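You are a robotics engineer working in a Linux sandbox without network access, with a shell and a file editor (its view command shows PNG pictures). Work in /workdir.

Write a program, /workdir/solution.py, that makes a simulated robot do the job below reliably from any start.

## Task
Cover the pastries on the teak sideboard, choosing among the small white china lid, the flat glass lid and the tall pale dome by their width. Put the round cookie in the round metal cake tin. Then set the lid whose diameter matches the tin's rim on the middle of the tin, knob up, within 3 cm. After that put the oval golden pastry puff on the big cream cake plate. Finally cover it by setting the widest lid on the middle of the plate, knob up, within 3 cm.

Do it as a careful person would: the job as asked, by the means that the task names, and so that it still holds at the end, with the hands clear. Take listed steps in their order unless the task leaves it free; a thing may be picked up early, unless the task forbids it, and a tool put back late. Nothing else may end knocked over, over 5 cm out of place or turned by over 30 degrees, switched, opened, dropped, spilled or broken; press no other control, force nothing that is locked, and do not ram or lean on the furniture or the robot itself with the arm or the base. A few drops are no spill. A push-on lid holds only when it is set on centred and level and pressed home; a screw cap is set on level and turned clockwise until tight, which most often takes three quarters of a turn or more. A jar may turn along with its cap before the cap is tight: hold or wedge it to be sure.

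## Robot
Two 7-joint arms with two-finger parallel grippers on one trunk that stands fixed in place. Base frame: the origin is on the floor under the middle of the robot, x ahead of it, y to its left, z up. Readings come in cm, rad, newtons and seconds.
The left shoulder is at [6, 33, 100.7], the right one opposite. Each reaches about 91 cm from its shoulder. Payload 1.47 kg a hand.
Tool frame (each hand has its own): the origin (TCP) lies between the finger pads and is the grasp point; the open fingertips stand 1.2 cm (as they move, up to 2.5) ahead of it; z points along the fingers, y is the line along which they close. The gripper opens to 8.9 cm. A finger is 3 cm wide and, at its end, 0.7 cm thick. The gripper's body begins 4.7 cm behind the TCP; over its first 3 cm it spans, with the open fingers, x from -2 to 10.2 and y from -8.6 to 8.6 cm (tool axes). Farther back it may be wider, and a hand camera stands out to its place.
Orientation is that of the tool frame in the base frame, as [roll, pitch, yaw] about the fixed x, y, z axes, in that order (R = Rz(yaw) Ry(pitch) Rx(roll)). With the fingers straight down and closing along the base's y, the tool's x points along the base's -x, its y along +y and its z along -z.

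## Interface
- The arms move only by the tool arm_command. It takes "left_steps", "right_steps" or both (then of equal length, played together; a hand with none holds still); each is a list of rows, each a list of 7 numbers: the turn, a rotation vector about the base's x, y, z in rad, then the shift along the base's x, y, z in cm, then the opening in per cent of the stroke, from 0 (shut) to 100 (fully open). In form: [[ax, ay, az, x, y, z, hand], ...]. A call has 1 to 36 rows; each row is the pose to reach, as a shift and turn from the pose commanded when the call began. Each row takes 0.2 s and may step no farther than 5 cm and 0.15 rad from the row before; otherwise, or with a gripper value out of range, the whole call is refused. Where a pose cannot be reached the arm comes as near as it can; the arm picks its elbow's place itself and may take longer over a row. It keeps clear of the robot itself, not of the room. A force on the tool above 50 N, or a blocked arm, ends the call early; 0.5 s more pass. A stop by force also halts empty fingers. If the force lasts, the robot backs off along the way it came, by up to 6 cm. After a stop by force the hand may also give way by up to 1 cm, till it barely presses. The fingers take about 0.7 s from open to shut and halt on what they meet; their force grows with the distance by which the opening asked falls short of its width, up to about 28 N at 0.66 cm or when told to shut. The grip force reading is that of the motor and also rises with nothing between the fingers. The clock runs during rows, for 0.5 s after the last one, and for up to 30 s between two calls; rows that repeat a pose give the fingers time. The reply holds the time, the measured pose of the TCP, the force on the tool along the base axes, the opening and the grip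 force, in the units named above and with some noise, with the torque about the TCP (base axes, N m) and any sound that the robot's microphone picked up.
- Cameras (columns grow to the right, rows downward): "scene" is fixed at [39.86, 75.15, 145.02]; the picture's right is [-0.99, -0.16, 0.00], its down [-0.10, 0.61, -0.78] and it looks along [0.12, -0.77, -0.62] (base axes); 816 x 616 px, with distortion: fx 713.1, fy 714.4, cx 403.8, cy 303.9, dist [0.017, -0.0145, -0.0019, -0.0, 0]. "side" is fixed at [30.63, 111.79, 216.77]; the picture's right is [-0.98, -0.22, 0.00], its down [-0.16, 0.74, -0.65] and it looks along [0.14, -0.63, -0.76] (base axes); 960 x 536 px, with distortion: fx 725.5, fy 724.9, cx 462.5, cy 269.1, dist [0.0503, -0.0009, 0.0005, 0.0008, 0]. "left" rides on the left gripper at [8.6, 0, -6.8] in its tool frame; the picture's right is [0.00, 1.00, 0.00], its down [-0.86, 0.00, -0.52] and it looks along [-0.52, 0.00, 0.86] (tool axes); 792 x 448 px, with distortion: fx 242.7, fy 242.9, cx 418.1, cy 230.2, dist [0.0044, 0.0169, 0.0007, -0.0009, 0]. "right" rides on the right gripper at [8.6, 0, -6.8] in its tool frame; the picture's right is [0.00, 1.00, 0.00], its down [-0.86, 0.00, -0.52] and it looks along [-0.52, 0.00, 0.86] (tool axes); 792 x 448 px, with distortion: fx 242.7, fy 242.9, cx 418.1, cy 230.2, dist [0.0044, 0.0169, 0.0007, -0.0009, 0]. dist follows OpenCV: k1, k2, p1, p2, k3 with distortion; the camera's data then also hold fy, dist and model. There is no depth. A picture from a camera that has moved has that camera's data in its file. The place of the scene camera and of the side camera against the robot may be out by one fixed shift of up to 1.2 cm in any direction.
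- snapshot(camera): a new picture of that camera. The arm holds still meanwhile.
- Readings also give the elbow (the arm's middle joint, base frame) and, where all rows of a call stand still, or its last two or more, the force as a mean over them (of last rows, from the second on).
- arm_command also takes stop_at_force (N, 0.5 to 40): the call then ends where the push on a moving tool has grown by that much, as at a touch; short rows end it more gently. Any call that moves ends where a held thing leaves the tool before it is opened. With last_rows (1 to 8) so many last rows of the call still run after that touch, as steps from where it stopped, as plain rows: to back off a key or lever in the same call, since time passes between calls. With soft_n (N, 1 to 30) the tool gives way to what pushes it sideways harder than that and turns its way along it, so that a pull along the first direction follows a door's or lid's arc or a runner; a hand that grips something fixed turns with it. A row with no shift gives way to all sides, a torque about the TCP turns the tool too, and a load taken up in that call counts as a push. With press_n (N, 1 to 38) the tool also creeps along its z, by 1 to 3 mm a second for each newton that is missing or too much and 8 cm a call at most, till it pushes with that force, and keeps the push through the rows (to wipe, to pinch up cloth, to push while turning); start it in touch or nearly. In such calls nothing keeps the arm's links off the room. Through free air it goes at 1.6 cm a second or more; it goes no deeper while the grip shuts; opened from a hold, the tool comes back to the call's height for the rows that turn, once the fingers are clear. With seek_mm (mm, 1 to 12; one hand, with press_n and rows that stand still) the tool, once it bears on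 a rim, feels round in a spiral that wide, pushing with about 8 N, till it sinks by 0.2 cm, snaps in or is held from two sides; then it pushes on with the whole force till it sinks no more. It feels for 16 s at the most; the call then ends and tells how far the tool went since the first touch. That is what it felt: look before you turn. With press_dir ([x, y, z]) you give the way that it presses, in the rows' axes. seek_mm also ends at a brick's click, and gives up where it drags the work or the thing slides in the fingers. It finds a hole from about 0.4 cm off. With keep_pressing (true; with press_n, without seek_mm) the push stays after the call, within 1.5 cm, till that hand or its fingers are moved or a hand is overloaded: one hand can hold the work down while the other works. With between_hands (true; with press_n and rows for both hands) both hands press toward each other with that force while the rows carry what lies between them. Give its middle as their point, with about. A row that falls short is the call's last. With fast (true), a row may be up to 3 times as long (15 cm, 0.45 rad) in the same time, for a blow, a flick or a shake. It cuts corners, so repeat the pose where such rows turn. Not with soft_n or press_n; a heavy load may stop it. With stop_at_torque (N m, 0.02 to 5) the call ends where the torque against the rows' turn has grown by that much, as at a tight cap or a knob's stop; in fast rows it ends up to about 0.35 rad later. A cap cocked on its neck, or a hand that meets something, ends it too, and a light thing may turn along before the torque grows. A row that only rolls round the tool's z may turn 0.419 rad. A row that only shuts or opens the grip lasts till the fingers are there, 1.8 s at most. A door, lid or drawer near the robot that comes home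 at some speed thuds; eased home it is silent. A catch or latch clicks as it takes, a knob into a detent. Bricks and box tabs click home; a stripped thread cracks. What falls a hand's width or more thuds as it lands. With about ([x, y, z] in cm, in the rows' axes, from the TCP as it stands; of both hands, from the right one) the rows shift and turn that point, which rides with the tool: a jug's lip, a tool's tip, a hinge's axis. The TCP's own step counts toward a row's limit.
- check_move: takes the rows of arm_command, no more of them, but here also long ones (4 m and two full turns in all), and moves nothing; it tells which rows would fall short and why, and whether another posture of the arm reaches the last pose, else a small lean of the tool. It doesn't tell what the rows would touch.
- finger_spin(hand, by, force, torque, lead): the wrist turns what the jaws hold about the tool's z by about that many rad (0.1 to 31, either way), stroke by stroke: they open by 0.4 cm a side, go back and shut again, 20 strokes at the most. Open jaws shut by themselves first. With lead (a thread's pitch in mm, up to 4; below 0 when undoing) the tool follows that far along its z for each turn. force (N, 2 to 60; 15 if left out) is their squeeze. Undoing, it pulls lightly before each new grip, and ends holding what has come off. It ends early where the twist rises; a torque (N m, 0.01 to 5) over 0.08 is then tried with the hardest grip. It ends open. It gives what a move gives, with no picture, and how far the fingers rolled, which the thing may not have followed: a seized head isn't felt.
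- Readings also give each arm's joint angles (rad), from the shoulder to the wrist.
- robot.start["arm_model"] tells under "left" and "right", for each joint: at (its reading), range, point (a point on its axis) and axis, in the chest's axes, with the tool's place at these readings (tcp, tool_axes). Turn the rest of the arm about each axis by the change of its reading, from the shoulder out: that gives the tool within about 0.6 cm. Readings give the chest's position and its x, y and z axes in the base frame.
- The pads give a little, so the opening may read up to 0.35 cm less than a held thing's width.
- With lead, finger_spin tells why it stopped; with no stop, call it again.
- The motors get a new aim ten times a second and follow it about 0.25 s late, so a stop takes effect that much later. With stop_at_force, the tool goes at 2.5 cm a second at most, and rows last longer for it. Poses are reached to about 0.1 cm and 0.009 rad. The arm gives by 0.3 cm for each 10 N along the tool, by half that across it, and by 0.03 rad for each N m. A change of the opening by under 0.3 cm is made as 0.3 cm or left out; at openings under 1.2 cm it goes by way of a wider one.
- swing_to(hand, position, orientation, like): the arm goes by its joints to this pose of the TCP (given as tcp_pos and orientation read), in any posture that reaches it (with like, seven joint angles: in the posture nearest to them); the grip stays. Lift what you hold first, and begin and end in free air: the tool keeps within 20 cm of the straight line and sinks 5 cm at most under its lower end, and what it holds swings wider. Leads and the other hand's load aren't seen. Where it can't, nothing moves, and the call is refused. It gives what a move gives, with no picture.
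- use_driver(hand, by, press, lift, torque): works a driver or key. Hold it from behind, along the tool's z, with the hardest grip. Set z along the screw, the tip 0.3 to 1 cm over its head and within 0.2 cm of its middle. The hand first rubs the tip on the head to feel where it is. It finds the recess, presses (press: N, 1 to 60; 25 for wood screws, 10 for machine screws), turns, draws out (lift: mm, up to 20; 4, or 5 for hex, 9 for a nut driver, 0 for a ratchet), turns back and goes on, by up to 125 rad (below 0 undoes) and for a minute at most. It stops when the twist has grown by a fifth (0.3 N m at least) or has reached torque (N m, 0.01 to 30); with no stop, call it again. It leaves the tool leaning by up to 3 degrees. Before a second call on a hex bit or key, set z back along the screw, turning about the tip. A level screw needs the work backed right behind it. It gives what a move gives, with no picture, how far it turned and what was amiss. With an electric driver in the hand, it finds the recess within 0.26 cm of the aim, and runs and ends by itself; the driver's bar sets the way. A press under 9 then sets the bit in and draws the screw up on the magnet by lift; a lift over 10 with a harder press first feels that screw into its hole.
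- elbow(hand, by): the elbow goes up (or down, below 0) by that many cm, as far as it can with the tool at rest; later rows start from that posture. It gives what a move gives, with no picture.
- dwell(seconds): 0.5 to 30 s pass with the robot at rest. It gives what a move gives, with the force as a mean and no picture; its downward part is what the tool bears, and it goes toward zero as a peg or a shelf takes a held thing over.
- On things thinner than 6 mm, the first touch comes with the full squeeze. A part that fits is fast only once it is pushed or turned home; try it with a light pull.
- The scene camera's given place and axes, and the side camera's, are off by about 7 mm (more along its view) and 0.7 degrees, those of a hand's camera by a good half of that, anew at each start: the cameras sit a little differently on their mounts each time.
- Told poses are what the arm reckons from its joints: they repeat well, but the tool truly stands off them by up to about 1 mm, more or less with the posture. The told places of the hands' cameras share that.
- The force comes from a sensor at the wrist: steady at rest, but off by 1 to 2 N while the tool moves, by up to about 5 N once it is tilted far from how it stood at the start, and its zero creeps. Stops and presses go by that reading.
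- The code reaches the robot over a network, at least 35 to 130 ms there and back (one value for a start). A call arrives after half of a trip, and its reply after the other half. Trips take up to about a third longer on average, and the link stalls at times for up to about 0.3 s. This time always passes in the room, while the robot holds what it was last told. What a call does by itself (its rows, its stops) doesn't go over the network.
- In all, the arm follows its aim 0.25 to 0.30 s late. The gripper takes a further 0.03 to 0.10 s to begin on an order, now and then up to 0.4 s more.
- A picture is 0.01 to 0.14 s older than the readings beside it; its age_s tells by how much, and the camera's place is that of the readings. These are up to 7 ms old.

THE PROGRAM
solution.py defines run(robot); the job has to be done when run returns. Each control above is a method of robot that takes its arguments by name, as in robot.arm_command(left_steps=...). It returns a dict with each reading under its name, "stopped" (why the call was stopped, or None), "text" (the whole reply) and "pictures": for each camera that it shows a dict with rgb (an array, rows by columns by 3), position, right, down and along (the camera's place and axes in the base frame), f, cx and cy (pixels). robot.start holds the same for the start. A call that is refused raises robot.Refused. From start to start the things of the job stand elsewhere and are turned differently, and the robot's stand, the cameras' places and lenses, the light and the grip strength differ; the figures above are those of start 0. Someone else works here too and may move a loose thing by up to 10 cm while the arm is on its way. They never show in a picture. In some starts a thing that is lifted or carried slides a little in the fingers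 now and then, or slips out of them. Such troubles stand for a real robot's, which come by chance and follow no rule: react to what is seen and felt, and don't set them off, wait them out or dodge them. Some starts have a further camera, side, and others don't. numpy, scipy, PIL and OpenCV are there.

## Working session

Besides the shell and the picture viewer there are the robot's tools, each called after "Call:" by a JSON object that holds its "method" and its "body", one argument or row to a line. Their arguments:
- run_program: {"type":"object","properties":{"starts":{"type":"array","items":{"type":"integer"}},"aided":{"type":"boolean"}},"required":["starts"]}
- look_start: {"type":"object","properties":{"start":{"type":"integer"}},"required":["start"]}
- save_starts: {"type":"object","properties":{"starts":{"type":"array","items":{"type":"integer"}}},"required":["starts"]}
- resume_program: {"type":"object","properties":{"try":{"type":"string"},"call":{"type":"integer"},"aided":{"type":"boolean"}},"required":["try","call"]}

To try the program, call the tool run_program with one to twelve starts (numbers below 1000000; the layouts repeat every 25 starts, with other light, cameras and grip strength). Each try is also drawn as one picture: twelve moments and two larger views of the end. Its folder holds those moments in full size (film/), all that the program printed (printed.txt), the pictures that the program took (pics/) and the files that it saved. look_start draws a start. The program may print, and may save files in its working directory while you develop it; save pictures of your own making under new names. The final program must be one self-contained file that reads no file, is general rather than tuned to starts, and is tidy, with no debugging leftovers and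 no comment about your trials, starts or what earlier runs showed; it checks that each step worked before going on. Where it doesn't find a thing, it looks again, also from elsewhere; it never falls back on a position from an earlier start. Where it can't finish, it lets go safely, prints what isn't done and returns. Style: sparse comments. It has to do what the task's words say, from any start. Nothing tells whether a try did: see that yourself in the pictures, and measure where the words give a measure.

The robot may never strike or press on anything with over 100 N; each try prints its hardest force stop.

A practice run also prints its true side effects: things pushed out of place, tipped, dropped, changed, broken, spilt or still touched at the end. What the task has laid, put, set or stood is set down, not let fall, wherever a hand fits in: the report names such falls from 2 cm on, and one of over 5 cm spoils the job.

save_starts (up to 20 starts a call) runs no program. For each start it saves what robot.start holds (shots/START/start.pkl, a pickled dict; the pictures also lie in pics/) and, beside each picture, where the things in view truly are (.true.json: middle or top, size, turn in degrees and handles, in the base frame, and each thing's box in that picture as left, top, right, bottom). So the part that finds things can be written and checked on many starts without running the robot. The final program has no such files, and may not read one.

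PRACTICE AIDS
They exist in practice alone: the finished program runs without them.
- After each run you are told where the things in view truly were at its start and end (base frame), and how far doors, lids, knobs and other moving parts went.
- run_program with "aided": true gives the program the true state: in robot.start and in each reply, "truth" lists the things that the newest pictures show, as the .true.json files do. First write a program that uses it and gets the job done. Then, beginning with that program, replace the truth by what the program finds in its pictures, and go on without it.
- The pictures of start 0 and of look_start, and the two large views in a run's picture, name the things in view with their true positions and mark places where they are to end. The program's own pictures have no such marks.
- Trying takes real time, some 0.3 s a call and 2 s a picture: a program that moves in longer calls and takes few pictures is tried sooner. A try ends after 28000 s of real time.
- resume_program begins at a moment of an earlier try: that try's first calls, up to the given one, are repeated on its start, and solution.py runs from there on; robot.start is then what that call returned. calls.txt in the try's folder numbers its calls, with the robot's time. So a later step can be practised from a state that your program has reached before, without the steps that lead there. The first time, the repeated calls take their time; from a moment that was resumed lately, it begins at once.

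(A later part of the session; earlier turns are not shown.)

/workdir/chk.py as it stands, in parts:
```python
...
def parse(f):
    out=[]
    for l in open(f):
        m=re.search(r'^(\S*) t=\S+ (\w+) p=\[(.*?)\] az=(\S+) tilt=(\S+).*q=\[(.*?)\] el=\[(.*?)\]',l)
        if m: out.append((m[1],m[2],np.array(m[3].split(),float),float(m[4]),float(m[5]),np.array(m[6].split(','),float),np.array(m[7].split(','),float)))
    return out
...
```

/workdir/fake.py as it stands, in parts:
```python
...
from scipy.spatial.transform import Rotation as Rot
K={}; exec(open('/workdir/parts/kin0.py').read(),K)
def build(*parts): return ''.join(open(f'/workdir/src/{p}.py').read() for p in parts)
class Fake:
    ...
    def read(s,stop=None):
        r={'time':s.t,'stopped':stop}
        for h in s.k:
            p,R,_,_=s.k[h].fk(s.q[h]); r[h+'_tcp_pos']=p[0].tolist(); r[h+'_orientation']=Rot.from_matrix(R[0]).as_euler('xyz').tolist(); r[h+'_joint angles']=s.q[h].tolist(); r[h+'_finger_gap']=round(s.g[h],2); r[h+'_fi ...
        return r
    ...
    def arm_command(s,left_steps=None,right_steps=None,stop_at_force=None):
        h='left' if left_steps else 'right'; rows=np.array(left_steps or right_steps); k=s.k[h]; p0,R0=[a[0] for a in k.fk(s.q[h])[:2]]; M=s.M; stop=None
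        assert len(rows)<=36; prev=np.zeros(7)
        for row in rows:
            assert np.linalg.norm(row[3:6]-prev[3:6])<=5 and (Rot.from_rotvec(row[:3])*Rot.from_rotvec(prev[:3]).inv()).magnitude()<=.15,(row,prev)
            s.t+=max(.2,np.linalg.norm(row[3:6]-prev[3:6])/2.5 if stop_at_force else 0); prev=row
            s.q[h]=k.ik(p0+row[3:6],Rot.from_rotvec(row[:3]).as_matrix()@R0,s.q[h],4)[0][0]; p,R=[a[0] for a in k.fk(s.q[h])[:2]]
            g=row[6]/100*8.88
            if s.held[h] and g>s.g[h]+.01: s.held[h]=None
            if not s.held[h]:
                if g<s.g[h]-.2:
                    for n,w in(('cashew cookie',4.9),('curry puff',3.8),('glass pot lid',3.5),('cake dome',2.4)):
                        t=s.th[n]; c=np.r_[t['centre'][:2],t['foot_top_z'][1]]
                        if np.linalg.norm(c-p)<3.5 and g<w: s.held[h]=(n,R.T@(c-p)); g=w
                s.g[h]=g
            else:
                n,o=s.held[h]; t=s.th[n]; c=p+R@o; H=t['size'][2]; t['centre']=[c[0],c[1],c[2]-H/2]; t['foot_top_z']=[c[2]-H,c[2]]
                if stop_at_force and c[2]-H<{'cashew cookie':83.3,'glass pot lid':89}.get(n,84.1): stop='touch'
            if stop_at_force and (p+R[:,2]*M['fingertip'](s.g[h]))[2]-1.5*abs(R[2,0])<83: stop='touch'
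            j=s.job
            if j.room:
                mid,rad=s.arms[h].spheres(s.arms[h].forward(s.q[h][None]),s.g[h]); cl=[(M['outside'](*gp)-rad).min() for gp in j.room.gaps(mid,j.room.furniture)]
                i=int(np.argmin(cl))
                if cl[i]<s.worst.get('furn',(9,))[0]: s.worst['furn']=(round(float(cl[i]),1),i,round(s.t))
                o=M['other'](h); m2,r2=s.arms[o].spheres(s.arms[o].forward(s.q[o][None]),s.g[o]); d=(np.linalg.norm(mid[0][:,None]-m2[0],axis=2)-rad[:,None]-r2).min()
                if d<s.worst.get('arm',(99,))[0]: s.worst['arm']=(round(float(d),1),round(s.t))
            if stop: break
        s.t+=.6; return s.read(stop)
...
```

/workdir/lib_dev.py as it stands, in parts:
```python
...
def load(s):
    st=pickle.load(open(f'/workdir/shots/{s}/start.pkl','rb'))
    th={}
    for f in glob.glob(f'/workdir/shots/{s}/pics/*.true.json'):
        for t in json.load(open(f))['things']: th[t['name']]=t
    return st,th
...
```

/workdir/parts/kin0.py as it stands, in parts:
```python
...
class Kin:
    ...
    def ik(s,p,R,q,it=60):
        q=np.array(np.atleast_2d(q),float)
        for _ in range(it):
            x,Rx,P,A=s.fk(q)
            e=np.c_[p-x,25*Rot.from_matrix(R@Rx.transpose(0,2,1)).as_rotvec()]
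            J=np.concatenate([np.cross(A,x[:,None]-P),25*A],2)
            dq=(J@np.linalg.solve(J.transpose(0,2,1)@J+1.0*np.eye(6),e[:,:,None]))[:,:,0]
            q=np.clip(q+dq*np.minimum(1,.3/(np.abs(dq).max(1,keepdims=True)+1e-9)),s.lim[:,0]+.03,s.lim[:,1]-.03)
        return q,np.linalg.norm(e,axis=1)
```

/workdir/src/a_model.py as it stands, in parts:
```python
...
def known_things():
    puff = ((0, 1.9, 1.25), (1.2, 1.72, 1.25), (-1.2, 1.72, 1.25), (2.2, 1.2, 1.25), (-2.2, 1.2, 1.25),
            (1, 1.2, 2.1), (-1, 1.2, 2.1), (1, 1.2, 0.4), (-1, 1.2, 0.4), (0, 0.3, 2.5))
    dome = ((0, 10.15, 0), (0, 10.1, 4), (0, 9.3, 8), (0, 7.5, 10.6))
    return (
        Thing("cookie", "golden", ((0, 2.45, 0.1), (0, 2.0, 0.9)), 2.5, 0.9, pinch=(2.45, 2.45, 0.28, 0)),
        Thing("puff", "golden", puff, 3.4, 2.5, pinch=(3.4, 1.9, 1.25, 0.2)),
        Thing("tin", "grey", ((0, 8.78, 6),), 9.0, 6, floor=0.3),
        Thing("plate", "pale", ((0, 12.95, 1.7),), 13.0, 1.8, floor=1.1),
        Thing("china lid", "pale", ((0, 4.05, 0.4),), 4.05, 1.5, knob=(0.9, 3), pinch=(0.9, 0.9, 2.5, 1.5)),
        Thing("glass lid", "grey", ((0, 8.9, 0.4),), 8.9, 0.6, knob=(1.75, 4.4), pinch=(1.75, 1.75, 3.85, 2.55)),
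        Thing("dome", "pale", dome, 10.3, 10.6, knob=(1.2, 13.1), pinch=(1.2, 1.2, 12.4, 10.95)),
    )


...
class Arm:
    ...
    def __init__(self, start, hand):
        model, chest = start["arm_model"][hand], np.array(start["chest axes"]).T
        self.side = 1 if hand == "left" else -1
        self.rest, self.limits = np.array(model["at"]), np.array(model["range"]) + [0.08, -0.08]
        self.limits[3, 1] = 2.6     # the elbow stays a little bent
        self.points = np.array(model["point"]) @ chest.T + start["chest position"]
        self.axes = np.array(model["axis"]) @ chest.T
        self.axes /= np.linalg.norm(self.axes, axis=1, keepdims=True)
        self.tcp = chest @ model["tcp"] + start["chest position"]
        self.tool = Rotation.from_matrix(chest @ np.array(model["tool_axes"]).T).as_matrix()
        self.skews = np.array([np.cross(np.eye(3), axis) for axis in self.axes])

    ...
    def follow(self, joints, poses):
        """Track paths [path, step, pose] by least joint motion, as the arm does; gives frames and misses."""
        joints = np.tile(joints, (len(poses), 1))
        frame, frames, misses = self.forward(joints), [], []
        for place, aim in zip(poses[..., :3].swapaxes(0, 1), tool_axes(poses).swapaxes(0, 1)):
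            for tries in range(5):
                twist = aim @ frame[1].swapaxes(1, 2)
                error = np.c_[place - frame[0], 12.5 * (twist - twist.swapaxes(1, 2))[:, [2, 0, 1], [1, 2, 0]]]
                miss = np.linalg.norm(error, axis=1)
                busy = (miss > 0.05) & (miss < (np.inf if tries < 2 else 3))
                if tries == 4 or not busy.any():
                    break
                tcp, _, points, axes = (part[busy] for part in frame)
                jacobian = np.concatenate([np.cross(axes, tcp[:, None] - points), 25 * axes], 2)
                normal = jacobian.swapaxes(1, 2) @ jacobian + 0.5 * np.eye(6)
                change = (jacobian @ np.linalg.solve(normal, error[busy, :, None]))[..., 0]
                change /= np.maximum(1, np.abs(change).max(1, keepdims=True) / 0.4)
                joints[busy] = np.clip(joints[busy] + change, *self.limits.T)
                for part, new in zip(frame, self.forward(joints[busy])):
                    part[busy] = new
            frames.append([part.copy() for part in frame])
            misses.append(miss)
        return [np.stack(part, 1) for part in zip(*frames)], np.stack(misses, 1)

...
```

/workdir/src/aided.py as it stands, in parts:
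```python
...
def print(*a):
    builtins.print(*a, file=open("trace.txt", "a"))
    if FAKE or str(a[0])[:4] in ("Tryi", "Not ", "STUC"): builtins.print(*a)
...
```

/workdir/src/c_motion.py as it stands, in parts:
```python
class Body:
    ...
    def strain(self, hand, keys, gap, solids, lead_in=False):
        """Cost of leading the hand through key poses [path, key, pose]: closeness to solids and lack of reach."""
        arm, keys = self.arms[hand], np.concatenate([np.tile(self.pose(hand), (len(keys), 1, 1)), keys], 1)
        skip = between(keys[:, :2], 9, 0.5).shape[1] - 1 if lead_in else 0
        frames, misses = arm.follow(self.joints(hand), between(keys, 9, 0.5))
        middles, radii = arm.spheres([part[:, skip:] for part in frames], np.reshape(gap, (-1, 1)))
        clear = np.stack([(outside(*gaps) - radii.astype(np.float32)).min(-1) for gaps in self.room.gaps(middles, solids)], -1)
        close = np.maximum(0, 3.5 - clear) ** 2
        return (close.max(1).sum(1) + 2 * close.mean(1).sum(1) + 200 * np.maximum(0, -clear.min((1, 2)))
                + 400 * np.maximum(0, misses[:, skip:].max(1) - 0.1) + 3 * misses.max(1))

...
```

```bash
cd /workdir && python - <<'E'
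import pickle,glob,numpy as np
for f in sorted(glob.glob('runs/007*/sends.pkl')):
    S=pickle.load(open(f,'rb')); q=np.array([x['reading'][x['hand']+'_joint angles'] for x in S])
    print(f[5:16], 'q4 range',q[:,3].min(),q[:,3].max())
S=pickle.load(open('runs/007_start44/sends.pkl','rb'))
for x in S[2:-1]: print(x['reading']['left_joint angles'],x['reading']['left_tcp_pos'],x['rows'][-1].round(1)[3:])
print([l for l in S[-2]['reading']['text'].splitlines() if 'short' in l or 'reach' in l])
E
```

```text
007_start27 q4 range 0.262 2.187
007_start29 q4 range 0.81 2.192
007_start35 q4 range 2.039 2.601
007_start37 q4 range 0.609 2.182
007_start44 q4 range 0.384 2.183
007_start46 q4 range 0.89 2.189
007_start47 q4 range 0.51 2.234
007_start48 q4 range 1.358 2.197
[0.878, 0.806, -1.063, 0.756, 0.67, 1.553, 0.15] [68.06, 4.98, 112.25] [17.3 -4.   2.7]
[0.84, 1.042, -0.7, 0.681, 0.785, 1.356, -0.808] [65.75, -12.0, 95.3] [ -2.3 -17.  -16.9]
[0.892, 1.126, -0.721, 0.747, 0.855, 1.232, -0.834] [65.64, -14.14, 88.56] [-0.1 -2.  -6.8]
[0.888, 1.162, -0.707, 0.74, 0.857, 1.201, -0.826] [65.78, -14.49, 86.36] [ 0.2 -0.4 -2.2]
[0.89, 1.173, -0.698, 0.747, 0.853, 1.18, -0.838] [65.85, -14.56, 85.33] [ 0.1 -0.1 -1.5]
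[0.89, 1.169, -0.7, 0.747, 0.852, 1.182, -0.836] [65.84, -14.55, 85.63] [0.  0.  0.3]
[0.89, 1.169, -0.7, 0.747, 0.852, 1.182, -0.836] [65.84, -14.56, 85.64] [0. 0. 0.]
[0.89, 1.169, -0.7, 0.745, 0.852, 1.183, -0.836] [65.84, -14.56, 85.66] [0. 0. 0.]
[0.888, 1.166, -0.7, 0.74, 0.852, 1.189, -0.834] [65.87, -14.62, 86.01] [0. 0. 0.]
[0.876, 1.178, -0.698, 0.712, 0.848, 1.204, -0.826] [65.88, -14.64, 86.0] [0. 0. 0.]
[0.799, 1.164, -0.682, 0.52, 0.799, 1.351, -0.737] [65.83, -14.41, 92.25] [-0.   0.1  7. ]
[0.803, 1.161, -0.682, 0.529, 0.799, 1.346, -0.74] [65.83, -14.45, 92.27] [0. 0. 0.]
[0.744, 1.161, -0.668, 0.384, 0.78, 1.456, -0.689] [65.38, -13.7, 96.27] [-0.5  1.3  9.8]
['left hand out of reach, approached as far as the arm can: row 2 (row 2: the arm is stretched; short by 2.4 cm and 0.0 rad)']
```

```bash
cd /workdir && python - <<'E'
s=open('src/a_model.py').read()
s=s.replace("self.limits[3, 1] = 2.6     # the elbow stays a little bent","self.limits[3] = 0.7, 2.6     # the elbow is neither quite straight nor quite folded")
open('src/a_model.py','w').write(s)
s=open('src/c_motion.py').read()
s=s.replace("+ 400 * np.maximum(0, misses[:, skip:].max(1) - 0.1) + 3 * misses.max(1))","+ np.interp(misses[:, skip:].max(1), [0.1, 0.7, 200], [0, 30, 8e4]) + 3 * misses.max(1))")
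open('src/c_motion.py','w').write(s)
s=open('parts/kin0.py').read()
s=s.replace("+1.0*np.eye(6)","+(1.0+6*np.linalg.norm(e,axis=1))[:,None,None]*np.eye(6)")
open('parts/kin0.py','w').write(s)
s=open('fake.py').read()
s=s.replace("s.q[h],4)[0][0]","s.q[h],6)[0][0]")
open('fake.py','w').write(s)
E
(python fake.py -q 0 1 2 3 4 5 6 7 8 9 10 11 12 > /tmp/f1.txt 2>&1 &) ; python fake.py -q 13 14 15 16 17 18 19 20 21 22 23 24 35 44 > /tmp/f2.txt 2>&1; sleep 5; cat /tmp/f1.txt /tmp/f2.txt | sed 's/cookie/c/g;s/glass lid/g/g;s/puff/p/g;s/dome/d/g;s/ left / L/g;s/ right / R/g' | paste - - | cut -c1-210
```

```text
== 0 t=114 cpu=3.9 {'furn': (1.4, 0, 42), 'arm': (14.1, 0)}	    c L10.2 | g L10.6 | p L14.6 | d L1.4
== 1 t=122 cpu=4.0 {'furn': (0.8, 2, 0), 'arm': (9.5, 15)}	    c L21.8 | g L13.0 | p L15.4 | d L0.1
== 2 t=143 cpu=4.2 {'arm': (13.5, 0), 'furn': (1.4, 0, 43)}	    c L14.1 | g L10.7 | p L22.6 | d L2.7
== 3 t=137 cpu=4.6 {'furn': (1.3, 0, 46), 'arm': (12.7, 0)}	    c L9.7 | g L12.8 | p L23.5 | d L0.2
== 4 t=117 cpu=4.5 {'furn': (-0.4, 2, 0), 'arm': (13.6, 1)}	    c L15.9 | g L10.7 | p L30.6 | p R42.8 | d L0.1
== 5 t=137 cpu=3.1 {'furn': (1.8, 0, 45), 'arm': (16.6, 62)}	    c L10.5 | g L6.9 | p L23.9 | d L0.5
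== 6 t=117 cpu=4.4 {'furn': (1.4, 0, 49), 'arm': (13.6, 65)}	    c L16.9 | g L12.3 | p L12.2 | d L0.2
== 7 t=142 cpu=2.9 {'furn': (1.1, 3, 0), 'arm': (11.8, 100)}	    c L11.2 | g L10.9 | p L19.7 | d L2.1
== 8 t=138 cpu=3.1 {'furn': (1.1, 1, 66), 'arm': (14.4, 0)}	    c L9.8 | g L10.7 | p L39.0 | p R47.8 | d L0.2
== 9 t=116 cpu=2.7 {'furn': (0.0, 3, 0), 'arm': (7.8, 25)}	    c L11.6 | g L10.5 | p L16.2 | d L0.2
== 10 t=140 cpu=5.4 {'arm': (24.3, 0), 'furn': (0.1, 0, 47)}	    c R61.1 | c L1600.2 | c R59.5 | g R26.8 | g L10986.6 | p R48.7 | p L169.9 | p R44.6 | d R1.9
== 11 t=137 cpu=3.4 {'furn': (1.5, 0, 44), 'arm': (17.4, 1)}	    c L32.5 | c R62.5 | g L10.6 | p L25.6 | p R220.7 | d L0.7
== 12 t=113 cpu=4.5 {'furn': (1.6, 0, 43), 'arm': (8.3, 10)}	    c L50.3 | c R125.7 | c L50.2 | g L9.9 | p L10.6 | d L0.2
== 13 t=117 cpu=4.2 {'furn': (1.4, 0, 49), 'arm': (11.4, 27)}	    c L14.4 | g L12.1 | p L15.8 | d L0.1
== 14 t=117 cpu=4.4 {'furn': (-0.2, 2, 0), 'arm': (12.0, 1)}	    c L10.1 | g L10.6 | p L19.7 | d L0.6
== 15 t=113 cpu=3.7 {'arm': (11.4, 63), 'furn': (1.5, 0, 45)}	    c L31.5 | c R56.1 | g L10.6 | p L16.6 | d L0.8
== 16 t=115 cpu=3.4 {'furn': (1.4, 0, 46), 'arm': (11.9, 0)}	    c L27.9 | c R56.5 | g L10.9 | p L18.2 | d L0.1
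== 17 t=142 cpu=4.3 {'furn': (1.5, 0, 45), 'arm': (11.5, 67)}	    c L9.9 | g L10.5 | p L20.3 | d L2.9
== 18 t=116 cpu=4.4 {'furn': (1.5, 0, 45), 'arm': (14.6, 64)}	    c L10.3 | g L11.1 | p L19.9 | d L1.6
== 19 t=38 cpu=20.6 {'arm': (25.0, 0), 'furn': (8.6, 1, 24)}	    c L37.2 | c R47.6 | g L1036.5 | g R1835.9 | g L976.3 | g R1842.0 | Trying again: the g is out of reach | STUCK the g could not be brought to the 
== 20 t=116 cpu=2.7 {'furn': (1.5, 0, 43), 'arm': (9.3, 1)}	    c L23.1 | g L10.8 | p L22.5 | d L0.6
== 21 t=118 cpu=3.3 {'furn': (0.9, 1, 71), 'arm': (8.6, 66)}	    c L24.5 | g L12.2 | p L29.4 | p R117.6 | d L0.3
== 22 t=139 cpu=4.1 {'furn': (0.3, 1, 66), 'arm': (14.0, 24)}	    c L9.4 | g L10.3 | p L53.7 | p R80.0 | p L53.9 | d L0.2
== 23 t=140 cpu=5.1 {'furn': (-0.3, 2, 0), 'arm': (16.8, 63)}	    c L9.6 | g L10.2 | p L48.1 | p R88.4 | p L44.9 | d L0.7
== 24 t=113 cpu=2.7 {'furn': (1.4, 0, 45), 'arm': (11.9, 63)}	    c L20.5 | g L10.7 | p L8.9 | d L0.3
== 35 t=140 cpu=4.3 {'arm': (15.1, 0), 'furn': (-4.1, 4, 50)}	    c R72.9 | c L1591.0 | c R59.2 | g R17.9 | p R36.3 | p L193.5 | d R1.2
== 44 t=39 cpu=20.6 {'arm': (24.0, 0), 'furn': (8.6, 1, 25)}	    c L37.4 | c R36.8 | g L978.5 | g R1850.1 | g L983.9 | g R1840.2 | Trying again: the g is out of reach | STUCK the g could not be brought to the t
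```

```bash
cd /workdir && python - <<'E'
s=open('src/a_model.py').read()
s=s.replace("self.limits[3] = 0.7, 2.6     # the elbow is neither quite straight nor quite folded","self.limits[3] = 0.38, 2.6     # the elbow, from stretched to as far folded as it is driven")
s=s.replace("normal = jacobian.swapaxes(1, 2) @ jacobian + 0.5 * np.eye(6)","normal = jacobian.swapaxes(1, 2) @ jacobian + (0.5 + 3 * miss[busy, None, None]) * np.eye(6)")
s=s.replace('''        self.skews = np.array(''','''        self.reach = sum(np.linalg.norm(np.diff(self.points[[0, 3, 5]], axis=0), axis=1))
        self.skews = np.array(''')
open('src/a_model.py','w').write(s)
s=open('src/c_motion.py').read()
s=s.replace('''        close = np.maximum(0, 3.5 - clear) ** 2
''','''        close = np.maximum(0, 3.5 - clear) ** 2
        spare = arm.reach - np.linalg.norm(frames[2][:, skip:, 5] - arm.points[0], axis=-1).max(1)
''')
s=s.replace("+ np.interp(misses[:, skip:].max(1), [0.1, 0.7, 200], [0, 30, 8e4]) + 3 * misses.max(1))","+ 10 * np.maximum(0, 1.5 - spare) ** 2 + 400 * np.maximum(0, misses[:, skip:].max(1) - 0.1) + 3 * misses.max(1))")
open('src/c_motion.py','w').write(s)
E
cat > fq.sh <<'E'
#!/bin/bash
A=();B=();i=0; for s in "$@"; do if ((i%2)); then B+=($s); else A+=($s); fi; ((i++)); done
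python fake.py -q ${A[@]} > /tmp/f1.txt 2>&1 & python fake.py -q ${B[@]} > /tmp/f2.txt 2>&1; wait
cat /tmp/f1.txt /tmp/f2.txt | sed "s/cookie/c/g;s/glass lid/g/g;s/puff/p/g;s/dome/d/g;s/ left / L/g;s/ right / R/g;s/[{}']//g;s/arm: ([^)]*)//" | paste - - | sort -k2 -n | cut -c1-190
E
chmod +x fq.sh; ./fq.sh 2 10 11 12 15 19 22 23 35 44; python fake.py 19 | grep "glass\|binds"
```

```text
== 2 t=142 cpu=3.0 , furn: (1.4, 0, 45)	    c L15.2 | g L10.8 | p L22.8 | d L3.4
== 10 t=141 cpu=7.7 , furn: (-1.9, 2, 51)	    c R67.2 | c L1604.4 | c R59.8 | g R35.7 | g L4226.3 | p R59.1 | p L168.0 | p R54.6 | d R1.7
== 11 t=136 cpu=5.6 furn: (1.5, 0, 44), 	    c L32.4 | c R56.5 | g L10.6 | p L25.6 | p R158.6 | d L0.8
== 12 t=122 cpu=5.8 furn: (1.5, 0, 53), 	    c L50.5 | c R125.3 | c L41.4 | g L13.0 | p L10.6 | d L0.3
== 15 t=112 cpu=4.5 , furn: (1.4, 0, 44)	    c L33.6 | c R57.4 | g L10.3 | p L18.3 | d L1.9
== 19 t=120 cpu=6.0 , furn: (0.2, 0, 42)	    c L41.1 | c R41.1 | c L40.6 | g L34.6 | g R1417.6 | p L21.9 | d L1307.6 | d R11.2
== 22 t=116 cpu=5.9 furn: (1.5, 0, 42), 	    c L9.4 | g L10.2 | p L41.4 | p R80.9 | p L29.0 | d L1.9
== 23 t=138 cpu=4.2 furn: (-0.6, 2, 0), 	    c L9.7 | g L10.2 | p L43.0 | p R91.7 | p L43.0 | d L1.7
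== 35 t=137 cpu=7.0 , furn: (1.7, 0, 47)	    c R82.1 | c L1604.4 | c R59.4 | g R18.0 | p R63.4 | p L179.9 | p R63.1 | p L186.2 | d R2.3
== 44 t=120 cpu=5.6 , furn: (0.2, 0, 42)	    c L40.9 | c R38.0 | c L40.5 | g L35.7 | g R1646.9 | p L21.7 | d L1255.7 | d R9.2
   binds s9:0.4@2/b5 miss 0.03 @ 0 of 11
   binds s2:0.8@4/b30 s9:0.3@2/b20 miss 0.02 @ 10 of 11
glass lid left cost 34.6 hd -37 tilt 60 roll 0 swing 3 short 0.1 span 3.5 skew -37
glass lid right cost 1417.6 hd 13 tilt 49 roll 0 swing 1 short 0.0 span 3.5 skew 13
   binds s10:-0.2@2/b9 s12:0.6@2/b15 miss 3.37 @ 3 of 13
   binds miss 3.85 @ 1 of 14
```

```bash
cd /workdir && cat src/{a_model,c_motion,aided,d_job,aided_tail,exp1}.py > solution.py && python -c "import ast;ast.parse(open('solution.py').read())"
```

```text
(no output)
```

Call:
{"method": "run_program", "body": {
  "starts": [35,44,37,48,46,29],
  "aided": true
}}

```text
start 35: the program ran to its end; ended at 191 s after 179 calls; force stops 0; side effects: cake dome is still touched; picture: runs/009_start35/film.png
truly, at the start (base frame, cm): cashew cookie middle [28.6, -43.6, 83.4], turned 121.0 degrees; round cake tin middle [45.3, -38.2, 86.0], turned -135.0 degrees; glass pot lid middle [60.1, -51.6, 85.2], turned -135.0 degrees; curry puff middle [22.4, -50.3, 84.3], turned 108.0 degrees; cake plate middle [65.8, -23.3, 83.9], turned -135.0 degrees; cake dome middle [41.6, -61.3, 89.5], turned -135.0 degrees; back blind slat middle [55.8, -67.2, 145.5], turned to 0.0 degrees (shut -2.0, open 70.0); back blind slat middle [50.4, -72.6, 145.5], turned to 0.0 degrees (shut -2.0, open 70.0); back blind slat middle [61.2, -61.8, 145.5], turned to 0.0 degrees (shut -2.0, open 70.0); back blind slat middle [45.0, -78.0, 145.5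], turned to 0.0 degrees (shut -2.0, open 70.0); back blind slat middle [66.6, -56.4, 145.5], turned to 0.0 degrees (shut -2.0, open 70.0); back blind slat middle [39.6, -83.4, 145.5], turned to 0.0 degrees (shut -2.0, open 70.0); back blind slat middle [72.1, -51.0, 145.5], turned to 0.0 degrees (shut -2.0, open 70.0)
truly, at the end (base frame, cm): cashew cookie middle [45.3, -38.2, 83.7], turned -172.0 degrees; round cake tin middle [45.2, -38.2, 86.0], turned -135.0 degrees; glass pot lid middle [45.0, -37.6, 91.2], turned -147.0 degrees; curry puff middle [65.7, -23.5, 85.1], turned -166.0 degrees; cake plate middle [65.8, -23.3, 83.9], turned -135.0 degrees; cake dome middle [44.7, -43.6, 93.3], turned -134.0 degrees
truly, parts that move: back blind slat turns from -2 (shut) to 70 (open) degrees: 0 at the start, 0 to 0 on the way, 0 at the end; back blind slat turns from -2 (shut) to 70 (open) degrees: 0 at the start, 0 to 0 on the way, 0 at the end; back blind slat turns from -2 (shut) to 70 (open) degrees: 0 at the start, 0 to 0 on the way, 0 at the end; back blind slat turns from -2 (shut) to 70 (open) degrees: 0 at the start, 0 to 0 on the way, 0 at the end; back blind slat turns from -2 (shut) to 70 (open) degrees: 0 at the start, 0 to 0 on the way, 0 at the end; back blind slat turns from -2 (shut) to 70 (open) degrees: 0 at the start, 0 to 0 on the way, 0 at the end; back blind slat turns from -2 (shut) to 70 (open) degrees: 0 at the start, 0 to 0 on the way, 0 at the end; big black oven door turns from 0 (shut) to 88 (open) degrees: 0 at the start, 0 to 0 on the way, 0 at the end
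Trying again: the glass lid slipped out
Trying again: the dome slipped out
STUCK the dome could not be brought to the plate

start 44: the program ran to its end; ended at 153 s after 124 calls; force stops 0; side effects: none; picture: runs/009_start44/film.png
truly, at the start (base frame, cm): cashew cookie middle [65.7, -14.2, 83.4], turned 70.0 degrees; round cake tin middle [69.0, 0.0, 86.0], turned -90.0 degrees; glass pot lid middle [89.0, 1.0, 85.2], turned -90.0 degrees; curry puff middle [64.0, -25.0, 84.3], turned -90.0 degrees; cake plate middle [73.0, 25.0, 83.9], turned -90.0 degrees; cake dome middle [82.7, -19.0, 89.5], turned -90.0 degrees; china mug lid middle [62.0, 42.0, 84.5], turned -90.0 degrees
truly, at the end (base frame, cm): cashew cookie middle [69.0, 0.0, 83.7], turned 70.0 degrees; round cake tin middle [69.0, 0.0, 86.0], turned -90.0 degrees; glass pot lid middle [69.1, -0.1, 91.2], turned -90.0 degrees; cake plate middle [73.0, 25.0, 83.9], turned -90.0 degrees; cake dome middle [72.9, 24.9, 90.5], turned 0.0 degrees; china mug lid middle [62.0, 42.0, 84.5], turned -90.0 degrees
truly, parts that move: big black oven door turns from 0 (shut) to 88 (open) degrees: 0 at the start, 0 to 0 on the way, 0 at the end; teak sideboard eighth door turns from 0 (shut) to 100 (open) degrees: 0 at the start, 0 to 0 on the way, 0 at the end; back blind slat turns from -2 (shut) to 70 (open) degrees: 0 at the start, 0 to 0 on the way, 0 at the end; back blind slat turns from -2 (shut) to 70 (open) degrees: 0 at the start, 0 to 0 on the way, 0 at the end; back blind slat turns from -2 (shut) to 70 (open) degrees: 0 at the start, 0 to 0 on the way, 0 at the end; back blind slat turns from -2 (shut) to 70 (open) degrees: 0 at the start, 0 to 0 on the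 way, 0 at the end; back blind slat turns from -2 (shut) to 70 (open) degrees: 0 at the start, 0 to 0 on the way, 0 at the end

start 37: the program ran to its end; ended at 112 s after 90 calls; force stops 0; side effects: none; picture: runs/009_start37/film.png
truly, at the start (base frame, cm): cashew cookie middle [55.9, -22.0, 83.4], turned -104.0 degrees; round cake tin middle [59.0, -5.0, 86.0], turned -90.0 degrees; glass pot lid middle [79.0, -4.0, 85.2], turned -90.0 degrees; curry puff middle [49.3, -25.7, 84.3], turned -80.0 degrees; cake plate middle [63.0, 20.0, 83.9], turned -90.0 degrees; cake dome middle [72.7, -24.0, 89.5], turned -90.0 degrees; china mug lid middle [52.0, 37.0, 84.5], turned -90.0 degrees; drinking glass middle [61.0, 45.0, 88.8], turned -90.0 degrees
truly, at the end (base frame, cm): cashew cookie middle [58.7, -4.7, 83.7], turned -104.0 degrees; round cake tin middle [59.0, -5.0, 86.0], turned -90.0 degrees; glass pot lid middle [84.6, -0.3, 85.2], turned -91.0 degrees; curry puff middle [49.3, -25.7, 84.3], turned -80.0 degrees; cake plate middle [63.0, 20.0, 83.9], turned -90.0 degrees; cake dome middle [72.7, -24.0, 89.5], turned -90.0 degrees; china mug lid middle [52.0, 37.0, 84.5], turned -90.0 degrees; drinking glass middle [75.0, 37.0, 88.8], turned -90.0 degrees; drinking glass middle [61.0, 45.0, 88.8], turned -90.0 degrees
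truly, parts that move: big black oven door turns from 0 (shut) to 88 (open) degrees: 0 at the start, 0 to 0 on the way, 0 at the end; back blind slat turns from -2 (shut) to 70 (open) degrees: 0 at the start, 0 to 0 on the way, 0 at the end; back blind slat turns from -2 (shut) to 70 (open) degrees: 0 at the start, 0 to 0 on the way, 0 at the end; teak sideboard eighth door turns from 0 (shut) to 100 (open) degrees: 0 at the start, 0 to 0 on the way, 0 at the end
Trying again: the glass lid slipped out
Trying again: the glass lid is out of reach
Trying again: the glass lid is out of reach
Trying again: the glass lid is out of reach
Trying again: the glass lid is out of reach
Trying again: the glass lid is out of reach
Trying again: the glass lid is out of reach
Trying again: the glass lid is out of reach
STUCK the glass lid could not be brought to the tin

start 48: the program ran to its end; ended at 40 s after 28 calls; force stops 0; side effects: fresh cookie broken; picture: runs/009_start48/film.png
truly, at the start (base frame, cm): cashew cookie middle [49.4, -11.3, 83.4], turned 24.0 degrees; round cake tin middle [59.0, 5.0, 86.0], turned -90.0 degrees; glass pot lid middle [79.0, 6.0, 85.2], turned -90.0 degrees; curry puff middle [58.4, -18.5, 84.3], turned 75.0 degrees; cake plate middle [63.0, 30.0, 83.9], turned -90.0 degrees; cake dome middle [72.7, -14.0, 89.5], turned -90.0 degrees; china mug lid middle [52.0, 47.0, 84.5], turned -90.0 degrees; drinking glass middle [61.0, 55.0, 88.8], turned -90.0 degrees; big black oven door middle [48.0, -52.4, 103.1], turned to 0.0 degrees (shut 0.0, open 88.0)
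truly, at the end (base frame, cm): cashew cookie middle [291.3, -18120.1, -5999.6], turned 24.0 degrees; round cake tin middle [59.0, 5.0, 86.0], turned -90.0 degrees; glass pot lid middle [79.0, 6.0, 85.2], turned -90.0 degrees; curry puff middle [58.4, -18.5, 84.3], turned 75.0 degrees; cake plate middle [63.0, 30.0, 83.9], turned -90.0 degrees; cake dome middle [72.7, -14.0, 89.5], turned -90.0 degrees; big black oven door middle [48.0, -52.4, 103.1], turned to 0.0 degrees (shut 0.0, open 88.0); pink towel middle [56.4, -56.0, 117.3], its own corners [[46.2, -24.0, 103.6], [47.1, -90.9, 104.9], [77.2, -88.2, 113.3], [77.1, -24.3, 113.0]], 68% lying open; thai tea box middle [58.0, -5.4, 52.1], turned -82.0 degrees; thai tea box middle [57.9, -19.1, 52.1], turned -97.0 degrees
truly, parts that move: big black oven door turns from 0 (shut) to 88 (open) degrees: 0 at the start, 0 to 0 on the way, 0 at the end; back blind slat turns from -2 (shut) to 70 (open) degrees: 0 at the start, 0 to 0 on the way, 0 at the end; back blind slat turns from -2 (shut) to 70 (open) degrees: 0 at the start, 0 to 0 on the way, 0 at the end; teak sideboard eighth door turns from 0 (shut) to 100 (open) degrees: 0 at the start, 0 to 0 on the way, 0 at the end
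Trying again: the fingers missed the cookie
STUCK cookie is gone

start 46: the program ran to its end; ended at 124 s after 115 calls; force stops 0; side effects: curry puff was dropped, not set down; curry puff was let fall 10 cm into its place; picture: runs/009_start46/film.png
truly, at the start (base frame, cm): cashew cookie middle [52.6, -20.1, 83.4], turned -178.0 degrees; round cake tin middle [54.0, -5.0, 86.0], turned -90.0 degrees; glass pot lid middle [74.0, -4.0, 85.2], turned -90.0 degrees; curry puff middle [51.7, -30.4, 84.3], turned 166.0 degrees; cake plate middle [58.0, 20.0, 83.9], turned -90.0 degrees; cake dome middle [67.7, -24.0, 89.5], turned -90.0 degrees; china mug lid middle [47.0, 37.0, 84.5], turned -90.0 degrees; drinking glass middle [56.0, 45.0, 88.8], turned -90.0 degrees; big black oven door middle [43.0, -62.4, 103.1], turned to 0.0 degrees (shut 0.0, open 88.0); drinking glass middle [70.0, 37.0, 88.8], turned -90.0 degrees
truly, at the end (base frame, cm): cashew cookie middle [54.1, -5.1, 83.7], turned -179.0 degrees; round cake tin middle [54.0, -5.0, 86.0], turned -90.0 degrees; glass pot lid middle [54.0, -5.0, 91.2], turned -88.0 degrees; cake plate middle [58.0, 20.0, 83.9], turned -90.0 degrees; cake dome middle [58.1, 20.0, 90.5], turned -89.0 degrees; big black oven door middle [43.0, -62.4, 103.1], turned to 0.0 degrees (shut 0.0, open 88.0); pink towel middle [51.4, -66.0, 117.3], its own corners [[40.9, -33.8, 103.7], [42.0, -100.9, 104.9], [72.2, -98.2, 113.3], [72.1, -34.3, 113.0]], 69% lying open; drinking glass middle [70.0, 37.0, 88.8], turned -90.0 degrees; china mug lid middle [47.0, 37.0, 84.5], turned -90.0 degrees; back blind slat middle [82.0, 4.9, 145.5], turned to 0.0 degrees (shut -2.0, open 70.0); back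 blind slat middle [82.0, 12.5, 145.5], turned to 0.0 degrees (shut -2.0, open 70.0); back blind slat middle [82.0, -2.8, 145.5], turned to 0.0 degrees (shut -2.0, open 70.0)
truly, parts that move: big black oven door turns from 0 (shut) to 88 (open) degrees: 0 at the start, 0 to 0 on the way, 0 at the end; back blind slat turns from -2 (shut) to 70 (open) degrees: 0 at the start, 0 to 0 on the way, 0 at the end; back blind slat turns from -2 (shut) to 70 (open) degrees: 0 at the start, 0 to 0 on the way, 0 at the end; teak sideboard eighth door turns from 0 (shut) to 100 (open) degrees: 0 at the start, 0 to 0 on the way, 0 at the end; back blind slat turns from -2 (shut) to 70 (open) degrees: 0 at the start, 0 to 0 on the way, 0 at the end; back blind slat turns from -2 (shut) to 70 (open) degrees: 0 at the start, 0 to 0 on the way, 0 at the end; back blind slat turns from -2 (shut) to 70 (open) degrees: 0 at the start, 0 to 0 on the way, 0 at the end; back blind slat turns from -2 (shut) to 70 (open) degrees: 0 at the start, 0 to 0 on the way, 0 at the end
Trying again: the puff slipped out

start 29: the program ran to its end; ended at 137 s after 129 calls; force stops 0; side effects: none; picture: runs/009_start29/film.png
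truly, at the start (base frame, cm): cashew cookie middle [55.5, -15.0, 83.4], turned 9.0 degrees; round cake tin middle [59.0, 0.0, 86.0], turned -90.0 degrees; glass pot lid middle [79.0, 1.0, 85.2], turned -90.0 degrees; curry puff middle [56.5, -23.3, 84.3], turned 142.0 degrees; cake plate middle [63.0, 25.0, 83.9], turned -90.0 degrees; cake dome middle [72.7, -19.0, 89.5], turned -90.0 degrees; china mug lid middle [52.0, 42.0, 84.5], turned -90.0 degrees
truly, at the end (base frame, cm): cashew cookie middle [59.0, 0.0, 83.7], turned 10.0 degrees; round cake tin middle [59.0, 0.0, 86.0], turned -90.0 degrees; glass pot lid middle [59.0, 0.0, 91.2], turned -90.0 degrees; cake plate middle [63.0, 25.0, 83.9], turned -90.0 degrees; cake dome middle [63.1, 25.0, 90.5], turned -88.0 degrees; big black oven door middle [48.0, -57.4, 103.1], turned to 0.0 degrees (shut 0.0, open 88.0); pink towel middle [56.4, -61.0, 117.3], its own corners [[45.9, -28.8, 103.7], [47.0, -95.9, 104.9], [77.2, -93.2, 113.3], [77.1, -29.3, 113.0]], 69% lying open; drinking glass middle [75.0, 42.0, 88.8], turned -90.0 degrees; china mug lid middle [52.0, 42.0, 84.5], turned -90.0 degrees; back blind slat middle [87.0, 9.9, 145.5], turned to 0.0 degrees (shut -2.0, open 70.0); back blind slat middle [87.0, 17.5, 145.5], turned to 0.0 degrees (shut -2.0, open 70.0); back blind slat middle [87.0, 2.2, 145.5], turned to 0.0 degrees (shut -2.0, open 70.0)
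truly, parts that move: big black oven door turns from 0 (shut) to 88 (open) degrees: 0 at the start, 0 to 0 on the way, 0 at the end; back blind slat turns from -2 (shut) to 70 (open) degrees: 0 at the start, 0 to 0 on the way, 0 at the end; back blind slat turns from -2 (shut) to 70 (open) degrees: 0 at the start, 0 to 0 on the way, 0 at the end; teak sideboard eighth door turns from 0 (shut) to 100 (open) degrees: 0 at the start, 0 to 0 on the way, 0 at the end; back blind slat turns from -2 (shut) to 70 (open) degrees: 0 at the start, 0 to 0 on the way, 0 at the end; back blind slat turns from -2 (shut) to 70 (open) degrees: 0 at the start, 0 to 0 on the way, 0 at the end; back blind slat turns from -2 (shut) to 70 (open) degrees: 0 at the start, 0 to 0 on the way, 0 at the end; back blind slat turns from -2 (shut) to 70 (open) degrees: 0 at the start, 0 to 0 on the way, 0 at the end
```

```bash
cd /workdir; c() { sed 's/ (left hand)//;s/ (right hand)//;s/: the force on the tool changed.*/ TOUCH/;s/; the commanded.*//;s/  */ /g' | cut -c1-150; }; echo == 48; tail -n +9 runs/009_start48/trace.txt | c; echo == 46; grep -B12 -A4 "puff slipped" runs/009_start46/trace.txt | c; echo == 37; grep -B9 -A9 "lid slipped" runs/009_start37/trace.txt | c; echo == 35; grep -B8 -A6 "slipped" runs/009_start35/trace.txt | c
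```

```text
== 48
22.5 l n1 [ 49.35 -11.39 85.1 ] [ 0. 1. 15.] F[0.0, 0.1, 0.3] gap 6.47 0.0N 
24.2 l n3 [ 49.39 -11.38 85.28] [ 0. 0. 15.] F[-0.7, -0.8, 3.1] gap 5.01 0.0N 
26.2 l n3 [ 49.41 -11.36 85.3 ] [ 0. 0. 15.] F[-0.6, 0.5, 1.4] gap 4.84 0.0N in row 3: the held thing left the tool
27.8 l n3 [ 49.4 -11.36 85.32] [ 0. 0. 15.] F[0.0, -0.3, 0.9] gap 4.73 0.0N 
29.2 l n3 [ 49.38 -11.38 85.35] [ 0. 0. 15.] F[-0.2, -0.1, 0.7] gap 4.56 0.1N 
30.6 l n3 [ 49.39 -11.38 85.37] [-0. 0. 15.] F[-0.7, 0.3, 2.3] gap 4.4 0.0N 
32.0 l n3 [ 49.38 -11.38 85.38] [-0. 0. 15.] F[-0.3, 0.0, 1.9] gap 4.23 0.2N 
33.4 l n3 [ 49.39 -11.37 85.4 ] [-0. -0. 15.] F[0.3, 0.0, 2.2] gap 4.03 0.1N 
35.5 l n3 [ 49.39 -11.38 85.4 ] [-0. -0. 15.] F[-0.4, 0.4, 2.5] gap 3.95 0.1N 
37.1 l n3 [ 49.44 -11.44 85.43] [-0. -0. 15.] F[0.4, -0.3, 3.5] gap 3.75 0.1N 
Trying again: the fingers missed the cookie
38.5 l n2 [ 49.38 -11.4 85.29] [-0. -0. 15.] F[0.2, -0.1, 0.3] gap 5.96 0.0N 
39.7 l n3 [ 49.42 -11.37 95.29] [-0. -0. 15.] F[0.1, 0.0, -0.2] gap 5.96 0.0N 
 MOVED cashew cookie [ 49.4 -11.3 83.4] -> [ 291.3 -18120.1 -5999.6] yaw 24.0 tilt 0
STUCK cookie is gone
== 46
PLAN puff left cost 27.4 hd -15 tilt 29 roll -14 swing 21 short 0.6 aside [0.58 2.14] span 3.8 skew -1 V [-0.4 5. -0.7 7.5] H 94.8 cpu 0.41
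PLAN puff right cost 106.4 hd -42 tilt 39 roll -14 swing 56 short 0.5 aside [1.57 3.13] span 4.6 skew -28 V [-0.4 5. -0.7 7.5] H 94.8 cpu 0.47
PLAN binds s2:0.8@2/b29 s13:0.9@2/b5 miss 0.1 @ 0 of 16
71.5 l n8 [ 49.59 -25.6 95.7 ] [-13. 29. -15.] F[1.1, -0.7, -0.3] gap 5.29 0.1N 
75.1 l n3 [ 50.6 -29.05 89.2 ] [-14. 30. -15.] F[1.0, -0.7, -0.2] gap 5.29 0.0N 
77.2 l n7 [ 51.36 -29.82 86.48] [-14. 29. -15.] F[1.3, -0.6, -0.1] gap 5.29 0.2N 
78.6 l n3 [ 51.37 -29.77 86.49] [-13. 29. -15.] F[1.1, -0.7, 0.2] gap 3.91 0.3N 
80.0 l n3 [ 51.36 -29.77 86.48] [-13. 29. -15.] F[0.9, -0.7, 0.1] gap 3.8 2.5N 
81.4 l n3 [ 51.37 -29.77 86.49] [-13. 29. -15.] F[1.2, -0.7, 0.2] gap 3.75 3.9N 
82.6 l n3 [ 51.36 -29.74 87.57] [-13. 29. -15.] F[1.1, -0.9, -0.3] gap 3.73 3.1N 
85.6 l n12 [ 50.64 -22.23 98.33] [-14. 29. -15.] F[1.0, -0.7, -0.5] gap 3.68 2.0N 
90.0 l n18 [56.88 20.6 98.3 ] [-13. 30. 6.] F[1.2, -0.9, -0.4] gap 3.68 1.0N 
Trying again: the puff slipped out
91.2 l n2 [56.89 20.61 98.3 ] [-13. 30. 6.] F[1.1, -0.7, 0.0] gap 4.83 0.1N 
92.4 l n3 [ 54.37 21.54 107.51] [-13. 30. 6.] F[1.0, -0.8, -0.2] gap 4.83 0.0N 
 MOVED curry puff [ 50.9 -22.8 96. ] -> [56.8 22.2 85.1] yaw -138.0 tilt 0
PLAN dome left cost 0.5 hd -14 tilt 49 roll 0 swing -0 short 0.0 aside [-0.04 0.06] span 2.4 skew -14 V [-4.3 0. -2.6 1. ] H 94.8 cpu 0.43
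== 37
 MOVED cashew cookie [58.7 -4.7 90.8] -> [58.7 -4.7 83.7] yaw -104.0 tilt 0
PLAN glass lid left cost 13.0 hd -14 tilt 45 roll 0 swing 2 short 0.0 aside [-0.03 -0.26] span 3.5 skew -14 V [-0.8 5. -7.7 18. ] H 91.4 cpu 0.45
50.8 l n14 [66.03 0.76 97.22] [ -1. 16. -99.] F[-0.6, -0.7, -0.7] gap 5.88 0.2N 
54.2 l n13 [74.21 -3.17 96.54] [ -0. 44. -14.] F[0.2, 0.3, 0.1] gap 5.88 0.1N 
57.5 l n2 [77.03 -3.47 90.77] [ -0. 45. -13.] F[0.1, 0.2, 0.1] gap 5.88 0.0N 
59.7 l n7 [78.34 -3.87 88.29] [ -0. 45. -13.] F[0.3, 0.2, 0.2] gap 5.88 0.0N 
61.3 l n2 [78.32 -3.89 88.33] [ -0. 45. -14.] F[-0.6, 1.0, 0.3] gap 3.48 28.1N 
62.5 l n3 [78.33 -3.88 89.39] [ -0. 45. -14.] F[0.4, 0.6, -2.2] gap 3.48 27.8N 
64.2 l n19 [77.24 1.93 90.49] [ 0. 45. -14.] F[0.4, 0.6, 0.1] gap 0.0 21.0N in row 5: the held thing left the tool
Trying again: the glass lid slipped out
65.6 l n2 [77.22 1.9 90.5 ] [ 0. 45. -14.] F[0.3, 0.5, 0.2] gap 5.52 0.1N 
66.9 l n3 [73.82 2.8 98.93] [ 0. 45. -14.] F[0.1, 0.3, -0.1] gap 5.52 0.0N 
 MOVED glass pot lid [79. -4. 85.2] -> [78.8 -2. 85.2] yaw -89.0 tilt 0
PLAN glass lid left cost 8.3 hd -19 tilt 43 roll 0 swing 3 short 0.0 aside [ 0.53 -0.22] span 3.5 skew -19 V [-1.2 5. -8.1 15.5] H 91.4 cpu 0.32
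PLAN glass lid right cost 11.4 hd 6 tilt 45 roll 0 swing -1 short 0.0 aside [-0.44 -0.26] span 3.5 skew 6 V [-1.2 5. -8.1 15.5] H 91.4 cpu 0.40
72.7 l n18 [ 26.99 34.2 114.13] [ 0. 18. -9.] F[0.3, 0.0, 0.2] gap 5.52 0.1N 
76.2 r n13 [ 49.27 -9.2 105.13] [ 1. 15. 73.] F[0.1, -0.9, 0.8] gap 5.88 0.1N 
80.0 r n12 [73.39 -2.79 96.41] [-1. 45. 6.] F[-1.2, -0.7, -0.2] gap 5.88 0.1N 
84.2 r n2 [76.77 -2.17 90.86] [-0. 46. 6.] F[-0.9, -0.9, 0.4] gap 5.88 0.2N 
== 35
PLAN glass lid left cost 4241.2 hd -66 tilt 58 roll 0 swing -6 short 0.2 aside [-0.22 -1.76] span 3.5 skew -66 V [ 2.8 3.6 7.2 18. ] H 91.4 cpu 0.39
PLAN binds s10:-0.6@1/b9 miss 10.21 @ 1 of 11
44.7 r n13 [ 54.53 -50.97 97.01] [ -0. 39. -28.] F[0.4, 0.6, -0.7] gap 5.88 0.0N 
48.3 r n3 [ 58.35 -50.8 90.98] [ 0. 39. -29.] F[0.8, 0.9, -0.6] gap 5.88 0.1N 
50.4 r n7 [ 59.59 -51.29 88.34] [ -0. 39. -28.] F[0.4, 0.5, -0.8] gap 5.88 0.0N 
51.9 r n2 [ 59.57 -51.28 88.35] [ -0. 39. -28.] F[0.4, 0.1, -0.7] gap 3.48 28.5N 
53.1 r n3 [ 59.54 -51.28 89.44] [ -0. 38. -28.] F[0.4, 0.6, -3.7] gap 3.48 27.7N 
54.7 r n20 [ 62.89 -45.87 90.54] [ 0. 39. -29.] F[0.6, 1.1, -0.8] gap 0.0 14.2N in row 6: the held thing left the tool
Trying again: the glass lid slipped out
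56.1 r n2 [ 62.92 -45.85 90.5 ] [ 0. 39. -29.] F[0.1, 0.6, -1.1] gap 5.45 0.1N 
57.5 r n3 [ 60.11 -44.34 99.5 ] [ 0. 39. -29.] F[0.4, 0.8, -1.1] gap 5.45 0.0N 
 MOVED glass pot lid [ 60.1 -51.6 85.2] -> [ 61.7 -49.7 85.2] yaw -134.0 tilt 0
PLAN glass lid right cost 8.9 hd -64 tilt 44 roll 0 swing -11 short 0.2 aside [ 0.62 -0.18] span 3.5 skew -64 V [ 2.7 4.6 4.6 15.6] H 91.4 cpu 0.32
PLAN glass lid left cost 3874.0 hd -45 tilt 60 roll 0 swing -22 short 0.2 aside [ 0.54 -3.22] span 3.5 skew -45 V [ 2.7 4.6 4.6 15.6] H 91.4 cpu 0.39
PLAN binds s10:-0.4@1/b14 miss 9.48 @ 1 of 11
--
PLAN dome right cost 0.8 hd -87 tilt 38 roll 0 swing 14 short 0.0 aside [-0.55 -0.04] span 2.4 skew -87 V [-3.2 3.1 -1.3 2.5] H 94.8 cpu 0.44
120.5 r n15 [ 40.9 -56.86 105.58] [ 0. 39. -87.] F[0.0, 0.1, -0.4] gap 4.76 0.1N 
123.9 r n2 [ 41.55 -59.31 99.37] [ 0. 39. -87.] F[0.2, 0.5, 0.1] gap 4.76 0.0N 
126.0 r n7 [ 41.56 -60.64 96.82] [ 0. 39. -87.] F[0.4, 0.6, -0.6] gap 4.76 0.1N 
127.5 r n2 [ 41.58 -60.66 96.84] [ 0. 39. -87.] F[0.3, 0.6, 0.1] gap 2.52 27.6N 
128.7 r n3 [ 41.51 -60.57 97.95] [ 0. 39. -87.] F[0.1, 0.4, -1.7] gap 2.52 27.8N 
131.7 r n12 [ 40.29 -58.1 108.57] [ -0. 39. -87.] F[0.1, 0.3, -2.0] gap 2.52 28.4N 
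134.1 r n18 [ 50.16 -44.28 108.65] [ -0. 39. -82.] F[-0.2, 0.6, -0.1] gap 0.0 22.4N in row 8: the held thing left the tool
Trying again: the dome slipped out
135.5 r n2 [ 50.18 -44.24 108.64] [ -0. 39. -82.] F[-0.1, 0.9, 0.0] gap 4.4 0.0N 
136.7 r n3 [ 49.69 -41.25 117.54] [ -0. 39. -82.] F[0.5, 0.4, -0.5] gap 4.4 0.0N 
 MOVED cake dome [ 40.2 -58.8 100.8] -> [ 44.6 -44.2 93.3] yaw -134.0 tilt 28
PLAN dome right cost 2.9 hd -90 tilt 33 roll 0 swing 21 short 0.2 aside [ 2.09 -0.18] span 2.4 skew 90 V [ -4.3 -5. -9.2 -11.3] H 94.8 cpu 0.39
139.4 r n6 [ 46.7 -40.27 103.85] [ -0. 34. -90.] F[0.4, 0.1, -0.3] gap 4.8 0.0N 
141.3 r n2 [ 46.3 -40.85 102.4 ] [ 0. 33. -90.] F[-0.1, 0.3, 0.2] gap 4.8 0.0N in row 1 TOUCH
```

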